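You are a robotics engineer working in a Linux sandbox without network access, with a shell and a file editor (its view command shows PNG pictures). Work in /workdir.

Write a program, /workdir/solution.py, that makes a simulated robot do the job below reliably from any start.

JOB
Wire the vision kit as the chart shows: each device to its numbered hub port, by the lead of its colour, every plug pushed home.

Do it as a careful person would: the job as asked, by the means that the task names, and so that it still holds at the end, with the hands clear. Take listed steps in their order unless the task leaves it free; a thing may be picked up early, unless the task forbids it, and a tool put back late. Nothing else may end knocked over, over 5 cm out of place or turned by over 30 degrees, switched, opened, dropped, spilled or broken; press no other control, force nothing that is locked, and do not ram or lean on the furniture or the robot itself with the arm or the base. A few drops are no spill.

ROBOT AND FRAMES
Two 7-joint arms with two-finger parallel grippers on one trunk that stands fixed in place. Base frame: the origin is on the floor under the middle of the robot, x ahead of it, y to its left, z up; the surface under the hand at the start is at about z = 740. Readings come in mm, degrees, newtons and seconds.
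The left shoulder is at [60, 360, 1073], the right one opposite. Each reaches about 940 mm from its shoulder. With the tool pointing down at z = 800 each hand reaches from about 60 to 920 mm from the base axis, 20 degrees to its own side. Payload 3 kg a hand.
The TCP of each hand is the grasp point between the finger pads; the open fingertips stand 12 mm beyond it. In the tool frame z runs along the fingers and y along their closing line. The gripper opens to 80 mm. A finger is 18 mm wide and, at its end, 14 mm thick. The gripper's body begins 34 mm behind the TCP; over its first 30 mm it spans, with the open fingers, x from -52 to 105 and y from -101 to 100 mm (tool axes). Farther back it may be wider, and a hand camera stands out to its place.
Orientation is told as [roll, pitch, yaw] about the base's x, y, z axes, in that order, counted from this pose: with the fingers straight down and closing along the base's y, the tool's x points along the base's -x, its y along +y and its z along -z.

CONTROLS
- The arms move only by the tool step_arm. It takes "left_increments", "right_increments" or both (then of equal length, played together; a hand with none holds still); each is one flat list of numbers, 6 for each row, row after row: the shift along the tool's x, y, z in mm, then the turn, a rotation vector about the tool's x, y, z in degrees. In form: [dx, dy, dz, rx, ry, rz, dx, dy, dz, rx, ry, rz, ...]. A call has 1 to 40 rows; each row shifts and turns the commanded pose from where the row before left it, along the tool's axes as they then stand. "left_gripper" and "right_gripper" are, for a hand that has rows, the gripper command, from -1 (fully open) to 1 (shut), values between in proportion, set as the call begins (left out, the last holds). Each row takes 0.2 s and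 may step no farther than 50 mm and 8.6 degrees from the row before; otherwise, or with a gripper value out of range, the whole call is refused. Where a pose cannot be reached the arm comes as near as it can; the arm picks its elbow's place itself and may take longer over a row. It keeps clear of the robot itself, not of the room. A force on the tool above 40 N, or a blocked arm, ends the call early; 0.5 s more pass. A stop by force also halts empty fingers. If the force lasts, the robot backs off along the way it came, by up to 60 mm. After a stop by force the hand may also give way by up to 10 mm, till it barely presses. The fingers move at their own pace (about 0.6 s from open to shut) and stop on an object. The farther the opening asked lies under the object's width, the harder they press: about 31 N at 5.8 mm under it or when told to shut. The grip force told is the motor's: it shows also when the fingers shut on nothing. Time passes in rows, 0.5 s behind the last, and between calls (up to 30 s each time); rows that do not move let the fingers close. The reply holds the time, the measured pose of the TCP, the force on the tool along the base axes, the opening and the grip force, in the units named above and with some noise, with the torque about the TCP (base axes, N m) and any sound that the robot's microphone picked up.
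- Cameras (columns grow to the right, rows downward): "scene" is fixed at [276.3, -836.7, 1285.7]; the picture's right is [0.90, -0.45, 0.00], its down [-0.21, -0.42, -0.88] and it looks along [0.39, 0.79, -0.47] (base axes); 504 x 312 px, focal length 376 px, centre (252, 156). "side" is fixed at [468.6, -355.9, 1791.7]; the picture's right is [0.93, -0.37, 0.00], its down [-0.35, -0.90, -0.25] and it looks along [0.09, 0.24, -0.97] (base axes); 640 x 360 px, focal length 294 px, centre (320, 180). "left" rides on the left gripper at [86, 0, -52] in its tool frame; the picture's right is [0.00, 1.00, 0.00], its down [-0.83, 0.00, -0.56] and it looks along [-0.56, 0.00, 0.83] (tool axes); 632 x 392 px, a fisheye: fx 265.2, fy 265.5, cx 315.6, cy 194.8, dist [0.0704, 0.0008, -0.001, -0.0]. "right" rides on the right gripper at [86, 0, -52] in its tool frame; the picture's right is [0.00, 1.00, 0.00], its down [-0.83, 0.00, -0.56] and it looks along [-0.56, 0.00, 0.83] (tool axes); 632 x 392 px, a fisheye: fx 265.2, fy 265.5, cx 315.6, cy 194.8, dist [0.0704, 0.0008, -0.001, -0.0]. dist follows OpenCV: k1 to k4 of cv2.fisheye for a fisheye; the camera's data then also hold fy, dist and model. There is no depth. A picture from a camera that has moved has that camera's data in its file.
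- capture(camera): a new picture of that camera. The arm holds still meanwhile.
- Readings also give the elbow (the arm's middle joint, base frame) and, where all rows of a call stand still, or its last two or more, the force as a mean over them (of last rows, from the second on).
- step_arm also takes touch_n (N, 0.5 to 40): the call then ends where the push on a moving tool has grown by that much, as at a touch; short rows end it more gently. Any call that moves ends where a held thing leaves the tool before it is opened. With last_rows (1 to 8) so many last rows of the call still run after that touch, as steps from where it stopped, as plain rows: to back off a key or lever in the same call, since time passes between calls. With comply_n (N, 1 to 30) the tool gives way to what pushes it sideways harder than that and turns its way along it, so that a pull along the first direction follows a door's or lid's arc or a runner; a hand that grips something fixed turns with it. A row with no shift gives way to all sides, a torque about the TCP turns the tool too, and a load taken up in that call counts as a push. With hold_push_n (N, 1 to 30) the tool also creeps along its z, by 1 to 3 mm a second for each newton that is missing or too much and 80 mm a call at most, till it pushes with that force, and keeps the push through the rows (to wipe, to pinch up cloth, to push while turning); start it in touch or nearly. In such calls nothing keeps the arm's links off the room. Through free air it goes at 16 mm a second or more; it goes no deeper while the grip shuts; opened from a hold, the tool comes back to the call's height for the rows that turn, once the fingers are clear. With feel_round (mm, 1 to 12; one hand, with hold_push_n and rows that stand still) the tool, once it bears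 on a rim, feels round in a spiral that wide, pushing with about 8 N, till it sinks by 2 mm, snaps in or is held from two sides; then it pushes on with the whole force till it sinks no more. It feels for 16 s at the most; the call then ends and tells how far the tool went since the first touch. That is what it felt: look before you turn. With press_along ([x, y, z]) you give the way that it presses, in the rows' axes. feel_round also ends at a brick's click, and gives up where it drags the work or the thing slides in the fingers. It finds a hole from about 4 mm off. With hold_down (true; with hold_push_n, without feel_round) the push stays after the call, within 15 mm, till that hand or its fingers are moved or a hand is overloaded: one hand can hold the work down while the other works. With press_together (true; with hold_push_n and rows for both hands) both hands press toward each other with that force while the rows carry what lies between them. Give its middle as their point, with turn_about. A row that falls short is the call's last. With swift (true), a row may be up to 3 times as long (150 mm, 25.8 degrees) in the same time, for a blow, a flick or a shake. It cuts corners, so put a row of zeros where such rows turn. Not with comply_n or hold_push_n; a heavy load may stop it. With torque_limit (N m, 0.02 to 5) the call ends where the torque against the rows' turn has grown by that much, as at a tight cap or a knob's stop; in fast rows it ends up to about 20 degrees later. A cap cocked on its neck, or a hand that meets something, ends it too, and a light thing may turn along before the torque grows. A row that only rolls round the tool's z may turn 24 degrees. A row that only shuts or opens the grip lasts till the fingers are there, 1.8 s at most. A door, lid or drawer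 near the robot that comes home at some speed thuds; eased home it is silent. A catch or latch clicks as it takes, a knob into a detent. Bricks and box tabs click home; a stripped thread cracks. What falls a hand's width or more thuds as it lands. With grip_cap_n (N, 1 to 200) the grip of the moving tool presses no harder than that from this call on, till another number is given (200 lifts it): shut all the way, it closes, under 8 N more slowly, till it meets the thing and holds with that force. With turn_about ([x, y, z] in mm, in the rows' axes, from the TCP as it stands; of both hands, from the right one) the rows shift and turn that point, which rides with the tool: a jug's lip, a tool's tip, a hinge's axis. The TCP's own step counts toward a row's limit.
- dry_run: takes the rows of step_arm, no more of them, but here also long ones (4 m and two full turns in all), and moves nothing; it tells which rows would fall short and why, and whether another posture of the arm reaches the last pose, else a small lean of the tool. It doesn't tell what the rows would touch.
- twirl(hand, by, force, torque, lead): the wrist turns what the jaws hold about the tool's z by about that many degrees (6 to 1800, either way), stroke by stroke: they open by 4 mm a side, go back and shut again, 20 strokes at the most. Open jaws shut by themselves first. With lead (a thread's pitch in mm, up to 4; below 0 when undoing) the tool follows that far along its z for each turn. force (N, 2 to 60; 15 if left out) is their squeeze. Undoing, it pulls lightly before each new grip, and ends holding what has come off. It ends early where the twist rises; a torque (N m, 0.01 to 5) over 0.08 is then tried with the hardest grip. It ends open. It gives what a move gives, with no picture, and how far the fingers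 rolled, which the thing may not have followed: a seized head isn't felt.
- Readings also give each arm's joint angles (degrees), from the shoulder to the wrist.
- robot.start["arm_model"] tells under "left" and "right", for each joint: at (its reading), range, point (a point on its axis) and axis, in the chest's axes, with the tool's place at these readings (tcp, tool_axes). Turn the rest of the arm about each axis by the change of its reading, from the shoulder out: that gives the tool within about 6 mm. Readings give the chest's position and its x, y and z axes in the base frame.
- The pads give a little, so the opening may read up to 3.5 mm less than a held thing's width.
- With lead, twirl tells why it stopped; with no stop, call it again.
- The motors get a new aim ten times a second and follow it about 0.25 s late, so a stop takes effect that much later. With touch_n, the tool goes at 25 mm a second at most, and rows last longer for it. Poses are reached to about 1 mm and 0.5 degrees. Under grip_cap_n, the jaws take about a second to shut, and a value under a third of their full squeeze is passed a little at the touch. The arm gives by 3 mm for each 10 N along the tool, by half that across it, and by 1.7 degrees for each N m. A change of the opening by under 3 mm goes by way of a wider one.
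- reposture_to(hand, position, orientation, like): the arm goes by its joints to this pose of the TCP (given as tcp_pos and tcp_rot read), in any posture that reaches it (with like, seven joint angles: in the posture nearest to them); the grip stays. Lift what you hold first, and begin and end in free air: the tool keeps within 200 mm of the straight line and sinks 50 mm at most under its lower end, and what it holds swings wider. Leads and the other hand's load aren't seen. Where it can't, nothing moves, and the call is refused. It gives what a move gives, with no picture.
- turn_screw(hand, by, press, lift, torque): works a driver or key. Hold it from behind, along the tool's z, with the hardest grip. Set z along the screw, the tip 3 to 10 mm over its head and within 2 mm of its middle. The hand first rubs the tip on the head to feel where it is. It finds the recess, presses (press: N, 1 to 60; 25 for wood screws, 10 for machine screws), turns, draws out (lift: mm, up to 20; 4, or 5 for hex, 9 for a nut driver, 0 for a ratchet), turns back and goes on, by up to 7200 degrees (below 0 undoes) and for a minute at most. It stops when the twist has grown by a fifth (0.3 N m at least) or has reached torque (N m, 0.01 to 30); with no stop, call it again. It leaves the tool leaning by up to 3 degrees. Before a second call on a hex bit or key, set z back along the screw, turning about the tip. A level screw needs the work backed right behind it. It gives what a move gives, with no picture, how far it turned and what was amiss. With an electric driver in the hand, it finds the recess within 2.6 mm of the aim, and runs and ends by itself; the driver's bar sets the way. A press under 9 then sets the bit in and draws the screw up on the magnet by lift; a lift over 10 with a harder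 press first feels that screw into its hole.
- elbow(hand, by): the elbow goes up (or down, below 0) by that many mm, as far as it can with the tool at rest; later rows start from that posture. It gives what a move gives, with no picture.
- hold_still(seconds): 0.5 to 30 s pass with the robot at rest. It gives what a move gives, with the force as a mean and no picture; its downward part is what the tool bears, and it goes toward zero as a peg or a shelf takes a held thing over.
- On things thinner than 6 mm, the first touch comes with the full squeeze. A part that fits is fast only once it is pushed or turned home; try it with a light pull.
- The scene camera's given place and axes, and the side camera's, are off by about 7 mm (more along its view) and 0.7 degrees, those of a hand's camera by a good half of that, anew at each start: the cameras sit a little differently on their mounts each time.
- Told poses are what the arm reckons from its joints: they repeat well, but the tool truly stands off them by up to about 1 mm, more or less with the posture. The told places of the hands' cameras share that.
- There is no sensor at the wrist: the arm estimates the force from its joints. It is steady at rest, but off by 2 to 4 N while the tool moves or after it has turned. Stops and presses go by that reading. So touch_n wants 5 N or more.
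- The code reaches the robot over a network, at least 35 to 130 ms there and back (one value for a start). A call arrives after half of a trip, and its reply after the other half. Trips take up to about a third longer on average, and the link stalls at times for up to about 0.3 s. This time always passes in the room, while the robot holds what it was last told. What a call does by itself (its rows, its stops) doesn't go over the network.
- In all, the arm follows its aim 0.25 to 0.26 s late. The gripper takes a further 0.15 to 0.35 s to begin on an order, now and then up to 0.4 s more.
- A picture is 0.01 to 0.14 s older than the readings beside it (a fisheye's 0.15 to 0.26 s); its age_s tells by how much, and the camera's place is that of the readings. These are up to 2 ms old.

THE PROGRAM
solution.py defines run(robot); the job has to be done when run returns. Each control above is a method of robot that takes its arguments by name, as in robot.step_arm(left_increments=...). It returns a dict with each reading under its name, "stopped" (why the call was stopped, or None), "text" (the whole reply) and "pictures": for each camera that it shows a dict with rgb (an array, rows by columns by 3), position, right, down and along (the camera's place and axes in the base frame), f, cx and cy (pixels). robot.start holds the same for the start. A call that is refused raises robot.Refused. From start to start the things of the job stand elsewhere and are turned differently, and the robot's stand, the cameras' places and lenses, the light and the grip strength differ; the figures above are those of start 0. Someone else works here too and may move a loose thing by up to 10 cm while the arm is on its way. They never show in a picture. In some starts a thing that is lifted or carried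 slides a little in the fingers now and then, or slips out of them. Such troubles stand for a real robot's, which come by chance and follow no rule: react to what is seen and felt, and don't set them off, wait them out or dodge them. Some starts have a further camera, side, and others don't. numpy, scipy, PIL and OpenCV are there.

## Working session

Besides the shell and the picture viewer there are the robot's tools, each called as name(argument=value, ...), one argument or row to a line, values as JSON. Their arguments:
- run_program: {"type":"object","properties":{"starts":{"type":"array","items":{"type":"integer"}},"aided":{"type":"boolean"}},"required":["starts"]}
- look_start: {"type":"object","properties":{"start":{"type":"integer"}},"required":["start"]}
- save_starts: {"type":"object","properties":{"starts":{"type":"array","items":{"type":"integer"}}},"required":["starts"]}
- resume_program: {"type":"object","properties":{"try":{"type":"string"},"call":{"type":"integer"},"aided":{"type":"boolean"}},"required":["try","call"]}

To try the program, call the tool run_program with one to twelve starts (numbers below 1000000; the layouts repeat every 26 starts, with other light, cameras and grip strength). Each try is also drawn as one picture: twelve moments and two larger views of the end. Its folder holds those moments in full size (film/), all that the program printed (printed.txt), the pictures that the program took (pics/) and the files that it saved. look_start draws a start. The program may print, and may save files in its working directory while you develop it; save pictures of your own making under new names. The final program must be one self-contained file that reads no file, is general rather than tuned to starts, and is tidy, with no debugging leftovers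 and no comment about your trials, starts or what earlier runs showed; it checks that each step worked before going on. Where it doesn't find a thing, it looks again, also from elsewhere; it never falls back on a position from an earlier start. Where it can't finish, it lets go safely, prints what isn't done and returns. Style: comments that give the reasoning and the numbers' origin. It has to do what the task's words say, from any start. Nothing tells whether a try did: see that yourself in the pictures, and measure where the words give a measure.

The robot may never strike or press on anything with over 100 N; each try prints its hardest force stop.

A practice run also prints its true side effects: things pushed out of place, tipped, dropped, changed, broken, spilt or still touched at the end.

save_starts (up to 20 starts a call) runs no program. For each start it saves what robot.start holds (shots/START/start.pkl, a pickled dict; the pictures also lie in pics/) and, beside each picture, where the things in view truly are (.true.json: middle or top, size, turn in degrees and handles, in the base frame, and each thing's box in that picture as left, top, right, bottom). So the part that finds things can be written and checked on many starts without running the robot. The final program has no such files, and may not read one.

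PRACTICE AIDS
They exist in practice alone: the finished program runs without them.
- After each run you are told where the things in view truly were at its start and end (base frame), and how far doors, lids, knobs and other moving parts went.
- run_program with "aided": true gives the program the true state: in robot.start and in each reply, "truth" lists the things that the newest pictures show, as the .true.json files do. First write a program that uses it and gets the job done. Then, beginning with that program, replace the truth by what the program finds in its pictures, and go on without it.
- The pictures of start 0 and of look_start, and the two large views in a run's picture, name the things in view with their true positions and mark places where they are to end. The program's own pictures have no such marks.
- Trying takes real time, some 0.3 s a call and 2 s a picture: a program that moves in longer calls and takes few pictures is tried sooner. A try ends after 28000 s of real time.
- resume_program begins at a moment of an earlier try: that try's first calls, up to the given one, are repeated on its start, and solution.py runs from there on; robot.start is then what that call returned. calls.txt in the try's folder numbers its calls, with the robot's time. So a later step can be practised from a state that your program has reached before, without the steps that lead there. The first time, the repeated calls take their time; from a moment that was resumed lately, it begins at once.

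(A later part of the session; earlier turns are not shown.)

```bash
cd /workdir && ls -la . dev dev/src runs && cat dev/build.sh dev/devtail.py && cat dev/src/10_head.py
```

```text
.:
total 68
drwxr-xr-x  9 agent agent  4096 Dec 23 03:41 .
drwxr-xr-x 22 root  root   4096 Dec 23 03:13 ..
drwxr-xr-x  2 agent agent  4096 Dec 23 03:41 __pycache__
drwxr-xr-x  3 agent agent  4096 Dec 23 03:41 dev
drwxr-xr-x  2 agent agent  4096 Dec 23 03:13 pics
drwxr-xr-x  9 agent agent  4096 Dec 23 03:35 runs
drwxr-xr-x 30 agent agent  4096 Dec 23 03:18 shots
-rw-r--r--  1 agent agent 29442 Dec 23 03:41 solution.py
drwxr-xr-x  3 agent agent  4096 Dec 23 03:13 start0
drwxr-xr-x  2 agent agent  4096 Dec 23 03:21 view

dev:
total 116
drwxr-xr-x 3 agent agent  4096 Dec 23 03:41 .
drwxr-xr-x 9 agent agent  4096 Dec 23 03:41 ..
-rw-r--r-- 1 agent agent  2545 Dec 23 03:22 ba0.py
-rw-r--r-- 1 agent agent  2183 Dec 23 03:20 base0.py
-rwxr-xr-x 1 agent agent   277 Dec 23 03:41 build.sh
-rw-r--r-- 1 agent agent  1338 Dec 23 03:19 cam.py
-rw-r--r-- 1 agent agent  1724 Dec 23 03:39 col.py
-rw-r--r-- 1 agent agent  1432 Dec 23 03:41 devtail.py
-rw-r--r-- 1 agent agent  1771 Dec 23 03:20 e1.py
-rw-r--r-- 1 agent agent  1612 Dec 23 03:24 e2.py
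-rw-r--r-- 1 agent agent   982 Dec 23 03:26 e3.py
-rw-r--r-- 1 agent agent  2639 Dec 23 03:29 e4.py
-rw-r--r-- 1 agent agent  1689 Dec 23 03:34 e5.py
-rw-r--r-- 1 agent agent  1034 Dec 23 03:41 e6.py
-rw-r--r-- 1 agent agent   784 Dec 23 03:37 m2.py
-rw-r--r-- 1 agent agent  1926 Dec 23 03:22 meas.py
-rw-r--r-- 1 agent agent   900 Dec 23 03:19 mont.py
-rw-r--r-- 1 agent agent   452 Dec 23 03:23 sh.py
-rw-r--r-- 1 agent agent 29442 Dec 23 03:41 sol.py
drwxr-xr-x 2 agent agent  4096 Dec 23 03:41 src
-rw-r--r-- 1 agent agent   479 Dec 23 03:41 t_kit.py
-rw-r--r-- 1 agent agent   888 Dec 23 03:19 top.py

dev/src:
total 40
drwxr-xr-x 2 agent agent 4096 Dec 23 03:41 .
drwxr-xr-x 3 agent agent 4096 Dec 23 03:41 ..
-rw-r--r-- 1 agent agent 7856 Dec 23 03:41 10_head.py
-rw-r--r-- 1 agent agent 7536 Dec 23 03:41 20_view.py
-rw-r--r-- 1 agent agent 4988 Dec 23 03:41 30_hand.py
-rw-r--r-- 1 agent agent 6596 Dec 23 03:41 40_kit.py

runs:
total 36
drwxr-xr-x 9 agent agent 4096 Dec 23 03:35 .
drwxr-xr-x 9 agent agent 4096 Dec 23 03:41 ..
drwxr-xr-x 4 agent agent 4096 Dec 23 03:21 003_start0
drwxr-xr-x 4 agent agent 4096 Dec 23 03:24 004_start0
drwxr-xr-x 4 agent agent 4096 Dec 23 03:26 005_start0
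drwxr-xr-x 4 agent agent 4096 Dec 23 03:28 006_start0
drwxr-xr-x 4 agent agent 4096 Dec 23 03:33 007_start0
drwxr-xr-x 4 agent agent 4096 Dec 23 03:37 008_start16
drwxr-xr-x 4 agent agent 4096 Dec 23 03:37 008_start3
#!/bin/bash
# usage: build.sh [final | extra.py]
cd /workdir
if [ "$1" = final ]; then cat dev/src/*.py | grep -v '#DEV$' > solution.py
else cat dev/src/*.py $1 dev/devtail.py > solution.py; cat dev/src/*.py $1 dev/devtail.py > dev/sol.py; fi
python3 -m py_compile solution.py


# ---- development harness (not part of the final program) ----
import pickle as _pk, time as _tm
np.set_printoptions(precision=1, suppress=True, linewidth=200)
_REC = []
def log(*a):
    t = _REC[-1][2].get('time_s', 0) if _REC and isinstance(_REC[-1][2], dict) else 0
    print(f'[{len(_REC)} {t:.0f}s]', *[round(float(x), 2) if isinstance(x, (float, np.floating)) else x for x in a], flush=True)
class _Recorder:
    def __init__(s, robot): s.r = robot; s.start = robot.start; s.Refused = robot.Refused
    def __getattr__(s, n):
        def f(**kw):
            try: r = getattr(s.r, n)(**kw)
            except s.Refused as e:
                _REC.append((n, kw, str(e))); log('REFUSED', n, e); raise
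            q = {k: v for k, v in r.items() if k not in ('pictures', 'text')}
            q['pictures'] = {c: {k: v for k, v in p.items() if k != 'rgb'} for c, p in r.get('pictures', {}).items()}
            _REC.append((n, dict(kw), q))
            if r.get('heard') or (r.get('stopped') and 'it sank' not in r['stopped']): log('   !', n, r.get('heard'), (r.get('stopped') or '')[:130])
            return r
        return f
_run = run
def run(robot):
    t = _tm.time()
    try: _run(_Recorder(robot))
    finally:
        log('real', _tm.time() - t, 'cpu', _tm.process_time())
        if not getattr(robot, 'replay', False):
            _pk.dump((robot.start, _REC), open('rec.pkl', 'wb'))
            print('\n' * 2100)
"""Wire the vision kit as its chart shows.

The program finds the row of devices, calibrates both hand cameras, and reads the chart against
the devices' name plates. Then it repeats: look at a lead, choose one action (plug in, lay a
plug down elsewhere, or tow the lead by its cord), do it, and check it. At the end it looks at
all twelve sockets again.

Lengths are in mm, angles in degrees. All planning is in the kit's frame: the origin lies on the
table under the middle of the hub's face, x points into the sockets, y to the left and z up.
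Sizes of the kit and the leads were measured in calibrated pictures; those of the hand come from
the robot's description and from pictures of one hand taken by the other.
"""
import itertools
from collections import Counter, namedtuple
from functools import cached_property

import cv2
import numpy as np
from scipy import ndimage
from scipy.optimize import least_squares, linear_sum_assignment
from scipy.spatial import cKDTree
from scipy.spatial.transform import Rotation

# --------------------------------------------------------------------------------------------
# The things
# --------------------------------------------------------------------------------------------

TABLE_Z = 740.0        # as the task tells it; refined from the sockets' height
BENCH_DEPTH = 285.0    # table top in front of the kit
SOCKET_Z = 45.0
DEVICES = {"LIGHT A": 340.0, "CAMERA": 255.0, "INFEED": 170.0,
           "OUTFEED": -170.0, "ENCODER": -255.0, "LIGHT B": -340.0}
PORTS = {f"HUB {n}": 34.0 * (3.5 - n) for n in range(1, 7)}
SOCKETS = {**DEVICES, **PORTS}    # name: y

# A plug's own frame sits in the middle of its square body, with x toward the pin.
PLUG_HALF = np.array([13.0, 6.5, 6.5])
PIN_LENGTH = 9.5
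BOOT_END = -25.0
CORD_RADIUS = 2.2
CORD_LENGTH = 360.0

# Hue and saturation once a picture is balanced so that the table is grey.
TINTS = {"red": (4, 0.75), "yellow": (47, 0.79), "green": (136, 0.60), "blue": (218, 0.75),
         "purple": (275, 0.51), "orange": (23, 0.80), "teal": (180, 0.58)}
COLOURS = ("red", "yellow", "green", "blue", "purple", "white")


def box(x, y, z):
    """An axis-parallel box as its low and high corner, from three ranges."""
    return np.sort(np.array([x, y, z], float), axis=1).T


def kit_parts():
    """The fixed kit as (box, colours of lead that cannot be told from that part)."""
    light = [((-1, 24), 15, (28, 123), {"white"})]
    bodies = {
        "LIGHT A": light,
        "LIGHT B": light,
        "CAMERA": [((0, 42), 21, (28, 77), set()), ((6, 38), 8, (77, 123), set()),
                   ((9, 35), 16, (77, 123), set())],
        "INFEED": [((0, 34), 12, (28, 82), {"blue", "red"})],
        "OUTFEED": [((0, 34), 12, (28, 82), {"red", "yellow"})],
        "ENCODER": [((0, 45), 15, (28, 58), {"white"}), ((2, 56), 27, (58, 88), set()),
                    ((25, 33), 4, (88, 108), {"white"})]}
    stand = [((-1, 61), 37, (0, 4), {"white"}), ((43, 55), 34, (4, 8), {"white"}),
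             ((0, 4), 33, (0, 28), {"white"}), ((4, 26), 13, (0, 28), {"white"})]
    parts = [(box((0, 88), (-109, 109), (0, 16)), set()),
             (box((0, 88), (-109, 109), (16, 79)), {"white"}),
             (box((6, 88), (-132, 132), (0, 8)), {"white"})]
    for name, y in DEVICES.items():
        parts += [(box(x, (y - half, y + half), z), alike)
                  for x, half, z, alike in stand + bodies[name]]
    return parts


KIT_PARTS = kit_parts()
KIT_BOXES = np.array([part for part, _ in KIT_PARTS])

# The hand, in tool axes. The rubber pad is the box that the camera is calibrated on.
PAD_HALF_WIDTH, PAD_THICKNESS, PAD_BACK, FINGERTIP = 8.8, 9.5, -5.5, 12.0
HAND_BOXES = np.array([
    box((-20, 20), (-102, 102), (-110, -34)),     # gripper body
    box((-52, -20), (-18, 18), (-78, -41)),       # block opposite the camera
    box((-46, 46), (-60, 60), (-190, -95)),       # flange
    box((20, 80), (-6, 6), (-92, -64)),           # camera bracket
    box((73, 107), (-13, 13), (-76, -55)),        # camera, a cube standing on its edge
    box((84, 96), (-13, 13), (-55, -45))])
FULL_OPENING = 80.0


def finger_boxes(opening):
    """Both fingers at this opening: the 14 mm tip, then the shank, which widens to 26 mm."""
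    half = opening / 2
    steps = [(9, 0, 14.5, (PAD_BACK, FINGERTIP)), (9.5, 7, 20, (-13, PAD_BACK)),
             (11, 10, 26, (-36, -13))]
    return np.array([box((-x, x), (side * (half + inner), side * (half + outer)), z)
                     for x, inner, outer, z in steps for side in (-1, 1)])


class Trouble(Exception):
    """The job cannot go on."""


# --------------------------------------------------------------------------------------------
# Geometry
# --------------------------------------------------------------------------------------------

X, Y, Z = np.eye(3)


def turn(vector):
    """Rotation matrix of a rotation vector."""
    return cv2.Rodrigues(np.radians(np.asarray(vector, float)))[0]


def wrap(angle):
    return (angle + 180.0) % 360.0 - 180.0


def heading(vector):
    return np.degrees(np.arctan2(vector[..., 1], vector[..., 0]))


def length(vector):
    return np.linalg.norm(vector, axis=-1)


def unit(vector):
    return vector / (length(vector)[..., None] + 1e-9)


def lattice(*ranges):
    """All combinations of the ranges' values, one in each row."""
    return np.stack(np.meshgrid(*ranges, indexing="ij"), -1).reshape(-1, len(ranges)).astype(float)


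class Pose:
    """A frame given by its origin and its axes (columns) in an outer frame."""

    def __init__(self, at=(0, 0, 0), axes=np.eye(3)):
        self.at = np.array(at, float)
        self.axes = np.array(axes, float)

    def __matmul__(self, inner):
        return Pose(self.outer(inner.at), self.axes @ inner.axes)

    def outer(self, points):
        return np.asarray(points) @ self.axes.T + self.at

    def inner(self, points):
        return (np.asarray(points) - self.at) @ self.axes

    def inverse(self):
        return Pose(self.inner(np.zeros(3)), self.axes.T)

    def shifted(self, by):
        return Pose(self.at + by, self.axes)

    def at_height(self, z):
        return self.shifted((z - self.at[2]) * Z)

    def turn_to(self, other):
        return Rotation.from_matrix(self.axes.T @ other.axes).as_rotvec(degrees=True)

    def steps_to(self, other, shift, angle):
        """Poses on the straight way to the other one, at most so many mm and degrees apart."""
        way, spin = other.at - self.at, self.turn_to(other)
        count = max(1, int(np.ceil(max(length(way) / shift, length(spin) / angle))))
        return [Pose(self.at + way * k / count, self.axes @ turn(spin * k / count))
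                for k in range(1, count + 1)]


def tool_pose(at, yaw=0.0, tilt=0.0):
    """The tool with its camera behind it, facing `yaw`, its fingers swung forward by `tilt`."""
    return Pose(at, turn(yaw * Z) @ turn(-tilt * Y) @ np.diag([-1.0, 1.0, -1.0]))


def seat_of(socket):
    """The middle of a plug that is pushed home."""
    return np.array([-PLUG_HALF[0], SOCKETS[socket], SOCKET_Z])


def ray_span(origin, rays, bounds):
    """Where rays enter and leave boxes; a ray misses if it would leave before it enters."""
    rays = np.where(np.abs(rays) < 1e-6, 1e-6, rays)
    low, high = (bounds[..., 0, :] - origin) / rays, (bounds[..., 1, :] - origin) / rays
    return np.minimum(low, high).max(-1), np.maximum(low, high).min(-1)


def grown(boxes, margin):
    return boxes + np.array([[-margin], [margin]])


def edge_points(boxes, spacing):
    """Points along all edges of the boxes."""
    points = []
    for (low, high), axis in itertools.product(boxes, range(3)):
        ranges = list(zip(low, high))
        ranges[axis] = np.linspace(*ranges[axis], int((high - low)[axis] / spacing) + 2)
        points.append(lattice(*ranges))
    return np.concatenate(points)
```

```bash
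cd /workdir && cat dev/src/20_view.py dev/src/30_hand.py
```

```text
# --------------------------------------------------------------------------------------------
# Pictures
# --------------------------------------------------------------------------------------------

class Lens:
    """OpenCV's fisheye model."""

    def __init__(self, picture):
        self.focal = np.array([picture["f"], picture["fy"]])
        self.centre = np.array([picture["cx"], picture["cy"]])
        self.series = np.append(np.asarray(picture["dist"])[::-1], 1.0)
        rows, columns = picture["rgb"].shape[:2]
        flat = (np.stack(np.meshgrid(range(columns), range(rows)), -1) - self.centre) / self.focal
        bent = angle = length(flat)[..., None]
        for _ in range(15):
            angle = bent / np.polyval(self.series, angle ** 2)
        self.rays = np.concatenate([unit(flat) * np.sin(angle), np.cos(angle)], -1)
        self.rays = self.rays.astype(np.float32)
        # The image circle is as wide as the picture; its rim is blurred.
        self.unlit = bent[..., 0] * self.focal[0] > columns / 2 - 8

    def project(self, points):
        angle = np.arctan2(length(points[..., :2]), points[..., 2])[..., None]
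        bent = angle * np.polyval(self.series, np.minimum(angle, 1.5) ** 2)
        return self.centre + self.focal * bent * unit(points[..., :2])


def sample(image, pixels, outside=0.0):
    """Interpolated values of a one-channel image at (column, row) places."""
    return ndimage.map_coordinates(np.asarray(image, np.float32), [pixels[..., 1], pixels[..., 0]],
                                   order=1, cval=outside)


def blur(image, sigma):
    return cv2.GaussianBlur(np.asarray(image, np.float32), (0, 0), sigma)


def widened(mask, pixels):
    disc = cv2.getStructuringElement(cv2.MORPH_ELLIPSE, (2 * pixels + 1,) * 2)
    return cv2.dilate(mask.astype(np.uint8), disc) > 0


def blobs(mask, least):
    """The connected patches of at least so many pixels, largest first, as (column, row) lists."""
    count, labels, stats, _ = cv2.connectedComponentsWithStats(mask.astype(np.uint8))
    areas = stats[:, cv2.CC_STAT_AREA]
    return [np.argwhere(labels == k)[:, ::-1]
            for k in sorted(range(1, count), key=lambda k: -areas[k]) if areas[k] >= least]


class View:
    """One picture of a hand's camera."""

    def __init__(self, hand, picture):
        self.hand, self.lens = hand, hand.lens
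        self.rgb = np.asarray(picture["rgb"], np.uint8)
        self.told_camera = Pose(picture["position"], np.transpose(
            [picture["right"], picture["down"], picture["along"]]))
        self.told_tool = hand.told_pose()
        self.opening = hand.opening()
        self.evidences = {}

    @property
    def camera(self):
        return self.hand.kit.inverse() @ self.told_camera @ self.hand.mount

    @property
    def tool(self):
        return self.hand.kit.inverse() @ self.told_tool

    def project(self, points):
        return self.lens.project(self.camera.inner(points))

    def pixel_size(self, points):
        return length(points - self.camera.at) / self.lens.focal[0]

    def rays(self, pixels):
        return self.lens.rays[pixels[..., 1], pixels[..., 0]] @ self.camera.axes.T

    def at_height(self, pixels, z):
        """Where the pixels' rays come down to that height (very far off if they don't)."""
        rays, origin = self.rays(pixels), self.camera.at
        return origin + rays * ((z - origin[2]) / np.minimum(rays[..., 2], -1e-3))[..., None]

    def flattened(self, origin, right, down, size):
        """The brightness over a plane; right and down are one pixel's steps."""
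        places = lattice(range(size[1]), range(size[0])) @ np.array([down, right]) + origin
        return sample(self.brightness, self.project(places)).reshape(size[::-1])

    def outline(self, boxes, frame=Pose()):
        """The pixels that these boxes, given in that frame, cover."""
        camera = frame.inverse() @ self.camera
        mask = np.zeros(self.rgb.shape[:2], bool)
        for bounds in boxes:
            rim = self.lens.project(camera.inner(edge_points([bounds], 25)))
            (left, top), (right, bottom) = np.maximum([rim.min(0) - 4, rim.max(0) + 5], 0)
            window = np.s_[int(top):int(bottom), int(left):int(right)]
            enter, leave = ray_span(camera.at, self.lens.rays[window] @ camera.axes.T, bounds)
            mask[window] |= leave > np.maximum(enter, 0)
        return mask

    @cached_property
    def brightness(self):
        return self.rgb.max(2).astype(np.float32)

    @cached_property
    def hidden(self):
        """Pixels that show the hand itself, or nothing."""
        boxes = [*grown(finger_boxes(self.opening), 0.5), grown(HAND_BOXES[0], 3)]
        return self.outline(boxes, self.tool) | self.lens.unlit

    @cached_property
    def kit_outlines(self):
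        """For each colour, the pixels where the kit looks like it; under None, the whole kit."""
        masks = {key: np.zeros(self.rgb.shape[:2], bool) for key in (None, *COLOURS)}
        for bounds, alike in KIT_PARTS:
            mask = self.outline([grown(bounds, 2)])
            for key in (None, *alike):
                masks[key] |= mask
        return masks

    @cached_property
    def hsv(self):
        """Hue, saturation and value, with the table in front of the kit as neutral grey."""
        pixels = np.argwhere(~self.hidden)[::23, ::-1]
        x, y, _ = self.at_height(pixels, 0.0).T
        pixels = pixels[(x < -20) & (x > 15 - BENCH_DEPTH) & (np.abs(y) < 550)]
        if len(pixels) > 500:
            self.hand.grey = np.median(self.rgb[pixels[:, 1], pixels[:, 0]], axis=0) + 0.5
        return cv2.cvtColor(blur(self.rgb / self.hand.grey, 0.6), cv2.COLOR_RGB2HSV)

    def tinted(self, tint):
        """Pixels of that tint. Half its saturation is where a blurred edge truly lies."""
        hue, saturation = TINTS[tint]
        spread = 11 if hue < 60 else 20    # red, orange and yellow lie close together
        h, s, v = cv2.split(self.hsv)
        return ((np.abs(wrap(h - hue)) < spread) & (s > 0.56 * saturation) & (s * v > 0.14)
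                & ~self.lens.unlit)

    @cached_property
    def leads(self):
        """The pixels of each lead. White is what is far brighter than the table around it."""
        masks = {colour: self.tinted(colour) for colour in COLOURS if colour in TINTS}
        _, saturation, value = cv2.split(self.hsv)
        plain = ~widened(np.any(list(masks.values()), axis=0), 1) & ~self.hidden
        table = open_table = (plain & ~self.kit_outlines[None])[::4, ::4]
        coarse = value[::4, ::4]
        for _ in range(3):
            level = (blur(coarse * table, 6) + 1e-3) / (blur(table, 6) + 1e-3)
            table = open_table & (coarse < 1.25 * level)
        # The white lead is about 2.1 times as bright as the table, its shaded sides 1.5 times.
        level = cv2.resize(level, value.shape[::-1])
        masks["white"] = plain & (value > 1.38 * level) & (saturation < 0.27)
        return {colour: mask & ~self.kit_outlines[colour] for colour, mask in masks.items()}

    def evidence(self, colour):
        """(Pixels that show this lead, pixels that cannot tell whether it is there)."""
        if colour not in self.evidences:
            others = np.any([mask for key, mask in self.leads.items() if key != colour], axis=0)
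            blind = widened(others, 1) | self.hidden | self.kit_outlines[colour]
            self.evidences[colour] = self.leads[colour], blind & ~self.leads[colour]
        return self.evidences[colour]


# --------------------------------------------------------------------------------------------
# Moving a hand
# --------------------------------------------------------------------------------------------

ROW_TIME = 0.2
STILL_ROW = [0.0] * 6


class Hand:
    """One arm with its gripper and camera. Its methods take and give poses in the kit's frame."""

    def __init__(self, robot, name, kit):
        self.robot, self.name = robot, name
        self.side = 1 if name == "left" else -1
        self.reply = robot.start
        self.lens = Lens(robot.start["pictures"][name])
        self.shoulder = np.add(robot.start["chest position"],
                               robot.start["arm_model"][name]["point"][0])
        self.kit = kit        # as this arm reckons it, which takes up the arm's own error
        self.mount = Pose()   # the true camera in the frame of the told one
        self.grey = np.full(3, 90.0)
        self.aim = self.told_pose()

    def reading(self, key):
        return np.array(self.reply[f"{self.name}_{key}"], float)

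    def told_pose(self):
        spin = Rotation.from_euler("xyz", self.reading("tcp_rot"), degrees=True).as_matrix()
        return Pose(self.reading("tcp_pos"), spin @ tool_pose(np.zeros(3)).axes)

    def pose(self):
        return self.kit.inverse() @ self.told_pose()

    def opening(self):
        return float(self.reading("gripper_width"))

    def heard(self, sound):
        return sound in str(self.reply.get("heard", ""))

    def reaches(self, pose):
        """Whether the arm gets there with some slack in its elbow and its last joint.

        By the arm's model the wrist lies 207 mm behind the TCP and 88 mm to the side, at most
        719 mm from the shoulder, and the last joint turns 119 degrees outward, 209 inward.
        """
        x, y, z = (self.kit @ pose).inner(self.shoulder) + 207 * Z
        outward = self.side * np.degrees(np.arctan2(y, x))
        return np.hypot(np.hypot(x, y) - 88, z) < 708 and -150 < outward < 108

    def play(self, rows, opening=None, **options):
        """Send rows, 40 at a time. True if they all ran."""
        if opening is not None:
            options[f"{self.name}_gripper"] = float(1 - 2 * opening / FULL_OPENING)
        for first in range(0, len(rows), 40):
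            options[f"{self.name}_increments"] = np.ravel(rows[first:first + 40]).tolist()
            self.reply = self.robot.step_arm(**options)
            if self.reply["stopped"]:
                self.aim = self.told_pose()
                return False
        return True

    def move(self, *poses, speed=200.0, rest=1, **options):
        """Go through the poses on straight lines, then stand for `rest` rows. True if there."""
        rows = []
        for pose in poses:
            for step in self.aim.steps_to(self.kit @ pose, speed * ROW_TIME, 8.0):
                rows.append([*self.aim.inner(step.at), *self.aim.turn_to(step)])
                self.aim = step
        if not self.play(rows + [STILL_ROW] * rest, **options):
            return False
        reached = self.told_pose()
        if length(reached.at - self.aim.at) > 4 or length(reached.turn_to(self.aim)) > 3:
            self.aim = reached    # the arm fell short, and its aim stays where it got
            return False
        return True

    def grip(self, opening):
        """Set the fingers. They may take 0.75 s to begin, so wait till they stand."""
        self.play([STILL_ROW] * 3, opening)
        if abs(self.opening() - opening) > 2 and self.reading("finger_force") < 10:
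            self.play([STILL_ROW] * 3, opening)

    def unwind(self):
        """Bring the elbow back up and the wrist back behind the hand; they drift with use."""
        joints = self.reading("joint angles")
        if abs(joints[2]) < 30 and abs(joints[4]) < 30:
            return
        bearing = -self.side * heading(self.aim.at - self.shoulder)
        like = [bearing, 30, 0, 100, 0, 50, bearing + self.side * self.reading("tcp_rot")[2]]
        try:
            self.reply = self.robot.reposture_to(
                hand=self.name, position=self.reading("tcp_pos").tolist(),
                orientation=self.reading("tcp_rot").tolist(), like=[float(a) for a in like])
        except self.robot.Refused:
            return
        self.aim = self.told_pose()

    def look(self):
        return View(self, self.robot.capture(camera=self.name)["pictures"][self.name])

    def look_from(self, *poses, **options):
        # Two still rows, because the picture is up to 0.26 s older than the pose told with it.
        self.move(*poses, rest=2, **options)
        return self.look()

    def park(self):
        """Rise, and stand before the own shoulder, out of the other arm's way."""
        spot = self.kit.inverse() @ tool_pose(self.shoulder + [380, self.side * 50, -10])
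        here = self.pose()
        if length(here.at - spot.at) > 10:
            self.move(here.at_height(max(here.at[2], 170)), spot, speed=240)
```

```bash
cd /workdir && cat dev/src/40_kit.py dev/e6.py dev/mont.py dev/t_kit.py
```

```text
# --------------------------------------------------------------------------------------------
# Finding the kit and calibrating the cameras
# --------------------------------------------------------------------------------------------

def locate_kit(views):
    """The kit's frame, to about 1 cm, in the frame that the views use. None if it isn't seen.

    The outfeed sensor is the only orange thing; the row is turned and shifted about it till
    the blue sensor, the hub's teal stripe and the encoder's teal drum fall into place too.
    """
    sensor = lattice((8, 26), (-7, 7), (40, 72))
    marks = [("orange", sensor + DEVICES["OUTFEED"] * Y), ("blue", sensor + DEVICES["INFEED"] * Y),
             ("teal", lattice([0], np.linspace(-100, 100, 11), [8])),
             ("teal", lattice((15, 43), (-14, 14), [74]) + DEVICES["ENCODER"] * Y)]
    maps = [{tint: blur(view.tinted(tint), 2) for tint, _ in marks} for view in views]
    shifts = lattice(np.arange(-24, 25, 3), np.arange(-18, 19, 3), [0])
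    best, best_score = None, 0.5
    for seer in views:
        for patch in blobs(seer.tinted("orange"), 30)[:3]:
            spot = seer.at_height(patch.mean(0).astype(int), 60.0)
            for yaw in np.arange(-60, 60.1, 1.0):
                axes = turn(yaw * Z)
                origins = spot - axes @ [17, DEVICES["OUTFEED"], 60] + shifts
                places = [(tint, origins[:, None] + points @ axes.T) for tint, points in marks]
                hits = np.array([[sample(tints[tint], view.project(points)).mean(1)
                                  for view, tints in zip(views, maps)] for tint, points in places])
                scores = (hits.max(1) + hits.mean(1)).mean(0) / 2
                if scores.max() > best_score:
                    best, best_score = Pose(origins[scores.argmax()], axes), scores.max()
    return best


def pad_edges(opening):
    """Points on the four straight edges that outline each pad, and each edge's direction."""
    outer = opening / 2 + PAD_THICKNESS
    corners = np.array([[PAD_HALF_WIDTH, outer - 7, FINGERTIP], [PAD_HALF_WIDTH, outer, FINGERTIP],
                        [PAD_HALF_WIDTH, outer, PAD_BACK], [-PAD_HALF_WIDTH, outer, PAD_BACK],
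                        [-PAD_HALF_WIDTH, outer - 7, PAD_BACK]])
    points, along = [], []
    for side in (1, -1):
        for first, last in itertools.pairwise(corners * [1, side, 1]):
            for share in np.linspace(0.2, 0.8, 7):
                points.append(first + share * (last - first))
                along.append(side * unit(last - first))
    return np.array(points), np.array(along)


def find_pads(views):
    """Where the black pads' edges lie in pictures taken at one opening.

    Returns the edge points in the told camera's frame, their pixels and the outward normals.
    """
    view = views[0]
    # The pads stay while the background changes, so the brightest of all views isolates them.
    image = np.log(blur(np.max([v.brightness for v in views], axis=0), 0.7) + 8)
    to_camera = view.told_camera.inverse() @ view.told_tool
    points, along = pad_edges(view.opening)
    ahead, points = to_camera.outer(points + along), to_camera.outer(points)
    normals = unit(view.lens.project(ahead) - view.lens.project(points)) @ [[0, -1], [1, 0]]
    shifts = lattice(np.arange(-12, 12.1, 0.8), np.arange(-12, 12.1, 0.8), np.arange(-20, 21, 2))
    pixels = view.lens.project(points - shifts[:, None])
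    contrast = sample(image, pixels + 2 * normals) - sample(image, pixels - 2 * normals)
    pixels = pixels[np.minimum(contrast, 0.6).mean(1).argmax()]
    offsets = np.arange(-3.5, 3.6, 0.25)
    profiles = np.exp(sample(image, pixels[:, None] + offsets[:, None] * normals[:, None]))
    rise = np.maximum(np.gradient(profiles, axis=1), 0) ** 2 + 1e-9
    return points, pixels + normals * (rise @ offsets / rise.sum(1))[:, None], normals


def find_socket(view, socket, within):
    """The pixel of an empty socket's middle, looked for within so many mm; None if not seen."""
    scale = 3    # pixels per mm
    centre = np.array([0, SOCKETS[socket], SOCKET_Z])
    if unit(centre - view.camera.at)[0] < 0.6:
        return None
    # A black hole of 3 mm radius in a metal rim; the hub's ports have a dark ring around that.
    reach, shades = (11, [0, 0.6, 0.2, 1]) if socket in PORTS else (6, [0, 1, 0.8, 0.8])
    radius = np.hypot(*np.mgrid[(slice(-reach * scale, reach * scale + 1),) * 2]) / scale
    pattern = blur(np.take(shades, np.digitize(radius, [3, 4, 8.5])), 0.5 * scale)
    half = within + reach
    face = view.flattened(centre + half * (Y + Z), -Y / scale, -Z / scale,
                          (2 * half * scale + 1,) * 2)
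    match = cv2.matchTemplate(face, pattern, cv2.TM_CCOEFF_NORMED)
    fine = cv2.resize(match, None, fx=5, fy=5, interpolation=cv2.INTER_CUBIC)
    _, score, _, peak = cv2.minMaxLoc(blur(fine, 3))
    right, down = (np.array(peak) - 2) / 5 / scale - within
    return view.project(centre - right * Y - down * Z) if score > 0.7 else None


def calibrate(hand, views):
    """Fit the camera's mount and the kit's frame to the pads and the sockets. True if they fit.

    The pads tie the camera to the fingers; the sockets, seen from several places, fix its
    angles and the kit's place.
    """
    pad_points, pad_pixels, normals = find_pads(views)
    for within in (14, 4):
        seen = [(view, [0, SOCKETS[socket], SOCKET_Z], pixel)
                for view in views for socket in SOCKETS
                if (pixel := find_socket(view, socket, within)) is not None]
        if len(seen) < 8:
            return False

        def frames(v, kit=hand.kit):
            return Pose(v[:3], turn(v[3:6])), kit @ Pose(v[6:9], turn([v[9], 0, v[10]]))

        def errors(v):
            mount, kit = frames(v)
            sockets = [hand.lens.project((view.told_camera @ mount).inner(kit.outer(at))) - pixel
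                       for view, at, pixel in seen]
            pads = ((hand.lens.project(mount.inner(pad_points)) - pad_pixels) * normals).sum(1)
            # The mount's angles are off by about 0.4 degrees, and the table is level.
            return np.concatenate([*sockets, pads, v[3:6], 3 * v[9:10]])

        fit = least_squares(errors, np.zeros(11), loss="soft_l1", f_scale=0.4)
        hand.mount, hand.kit = frames(fit.x)
    sockets, pads = np.split(np.abs(fit.fun[:-4]), [2 * len(seen)])
    log("calibrated", hand.name, len(seen), fit.x[:6], hand.kit.at, Pose().turn_to(hand.kit), np.median(sockets), np.median(pads))  #DEV
    return np.median(sockets) < 0.7 and np.median(pads) < 0.7


def run(robot):
    mid=(np.array(robot.start['left_tcp_pos'])+robot.start['right_tcp_pos'])/2
    kit=Pose([mid[0]+230,mid[1],TABLE_Z])
    hands=[Hand(robot,n,kit) for n in('left','right')]
    views=[View(h,robot.start['pictures'][h.name]) for h in hands]
    kit=kit@locate_kit(views); log(kit.at)
    for h in hands: h.kit=kit
    hands[1].park()
    for h in hands:
        s=h.side
        V=[h.look_from(tool_pose(at,0,t)) for at,t in [((-110,s*200,150),10),((-60,s*300,100),25),((-60,s*180,100),25),((-60,s*60,100),25)]]
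        log(calibrate(h,V))
        h.look_from(tool_pose((-60,s*60,170),0,25),tool_pose((0,s*70,290),0,45))
        for y in (s*110,s*290):
            for at in [(-60,y-50,170),(-130,y,170),(-60,y+50,170)]:
                h.look_from(tool_pose(at,0,0))
            log(h.reading('joint angles')); h.reply[h.name+'_joint angles'][2]=40; h.unwind(); log(h.reading('joint angles'),h.pose().at)
        h.move(tool_pose((-120,s*450,170)))
        for w in (80,40,10): h.grip(w); h.look()
        h.park()
import pickle,sys,cv2,numpy as np
def load(s): return pickle.load(open(f'/workdir/shots/{s}/start.pkl','rb'))
def grid(ims,cols):
    h=max(i.shape[0] for i in ims); w=max(i.shape[1] for i in ims)
    rows=(len(ims)+cols-1)//cols
    out=np.zeros((h*rows,w*cols,3),np.uint8)
    for k,i in enumerate(ims):
        out[k//cols*h:k//cols*h+i.shape[0],k%cols*w:k%cols*w+i.shape[1]]=i
    return out
def save(n,im): cv2.imwrite('/workdir/view/'+n,im[...,::-1] if im.ndim==3 else im)
if __name__=='__main__':
    d=load(0)
    for c in d['pictures']:
        save(f's0_{c}.png',cv2.resize(d['pictures'][c]['rgb'],None,fx=2.5,fy=2.5,interpolation=cv2.INTER_CUBIC))
    for k in range(3):
        ims=[]
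        for s in range(k*9,k*9+9):
            im=load(s)['pictures']['scene']['rgb'].copy(); cv2.putText(im,str(s),(5,20),0,0.7,(255,255,0),2); ims.append(im)
        save(f'scenes{k}.png',grid(ims,3))
from sol import *
from mont import load
import time
class R: pass
for s in range(28):
    r=R(); r.start=load(s); t=time.time()
    mid=(np.array(r.start['left_tcp_pos'])+r.start['right_tcp_pos'])/2
    kit=Pose([mid[0]+230,mid[1],TABLE_Z])
    hands=[Hand(r,n,kit) for n in('left','right')]
    views=[View(h,r.start['pictures'][h.name]) for h in hands]
    k=locate_kit(views)
    print(s,k and ((kit@k).at,round(float(heading(k.axes[:,0])))),round(time.time()-t,1),end=' | ')
```

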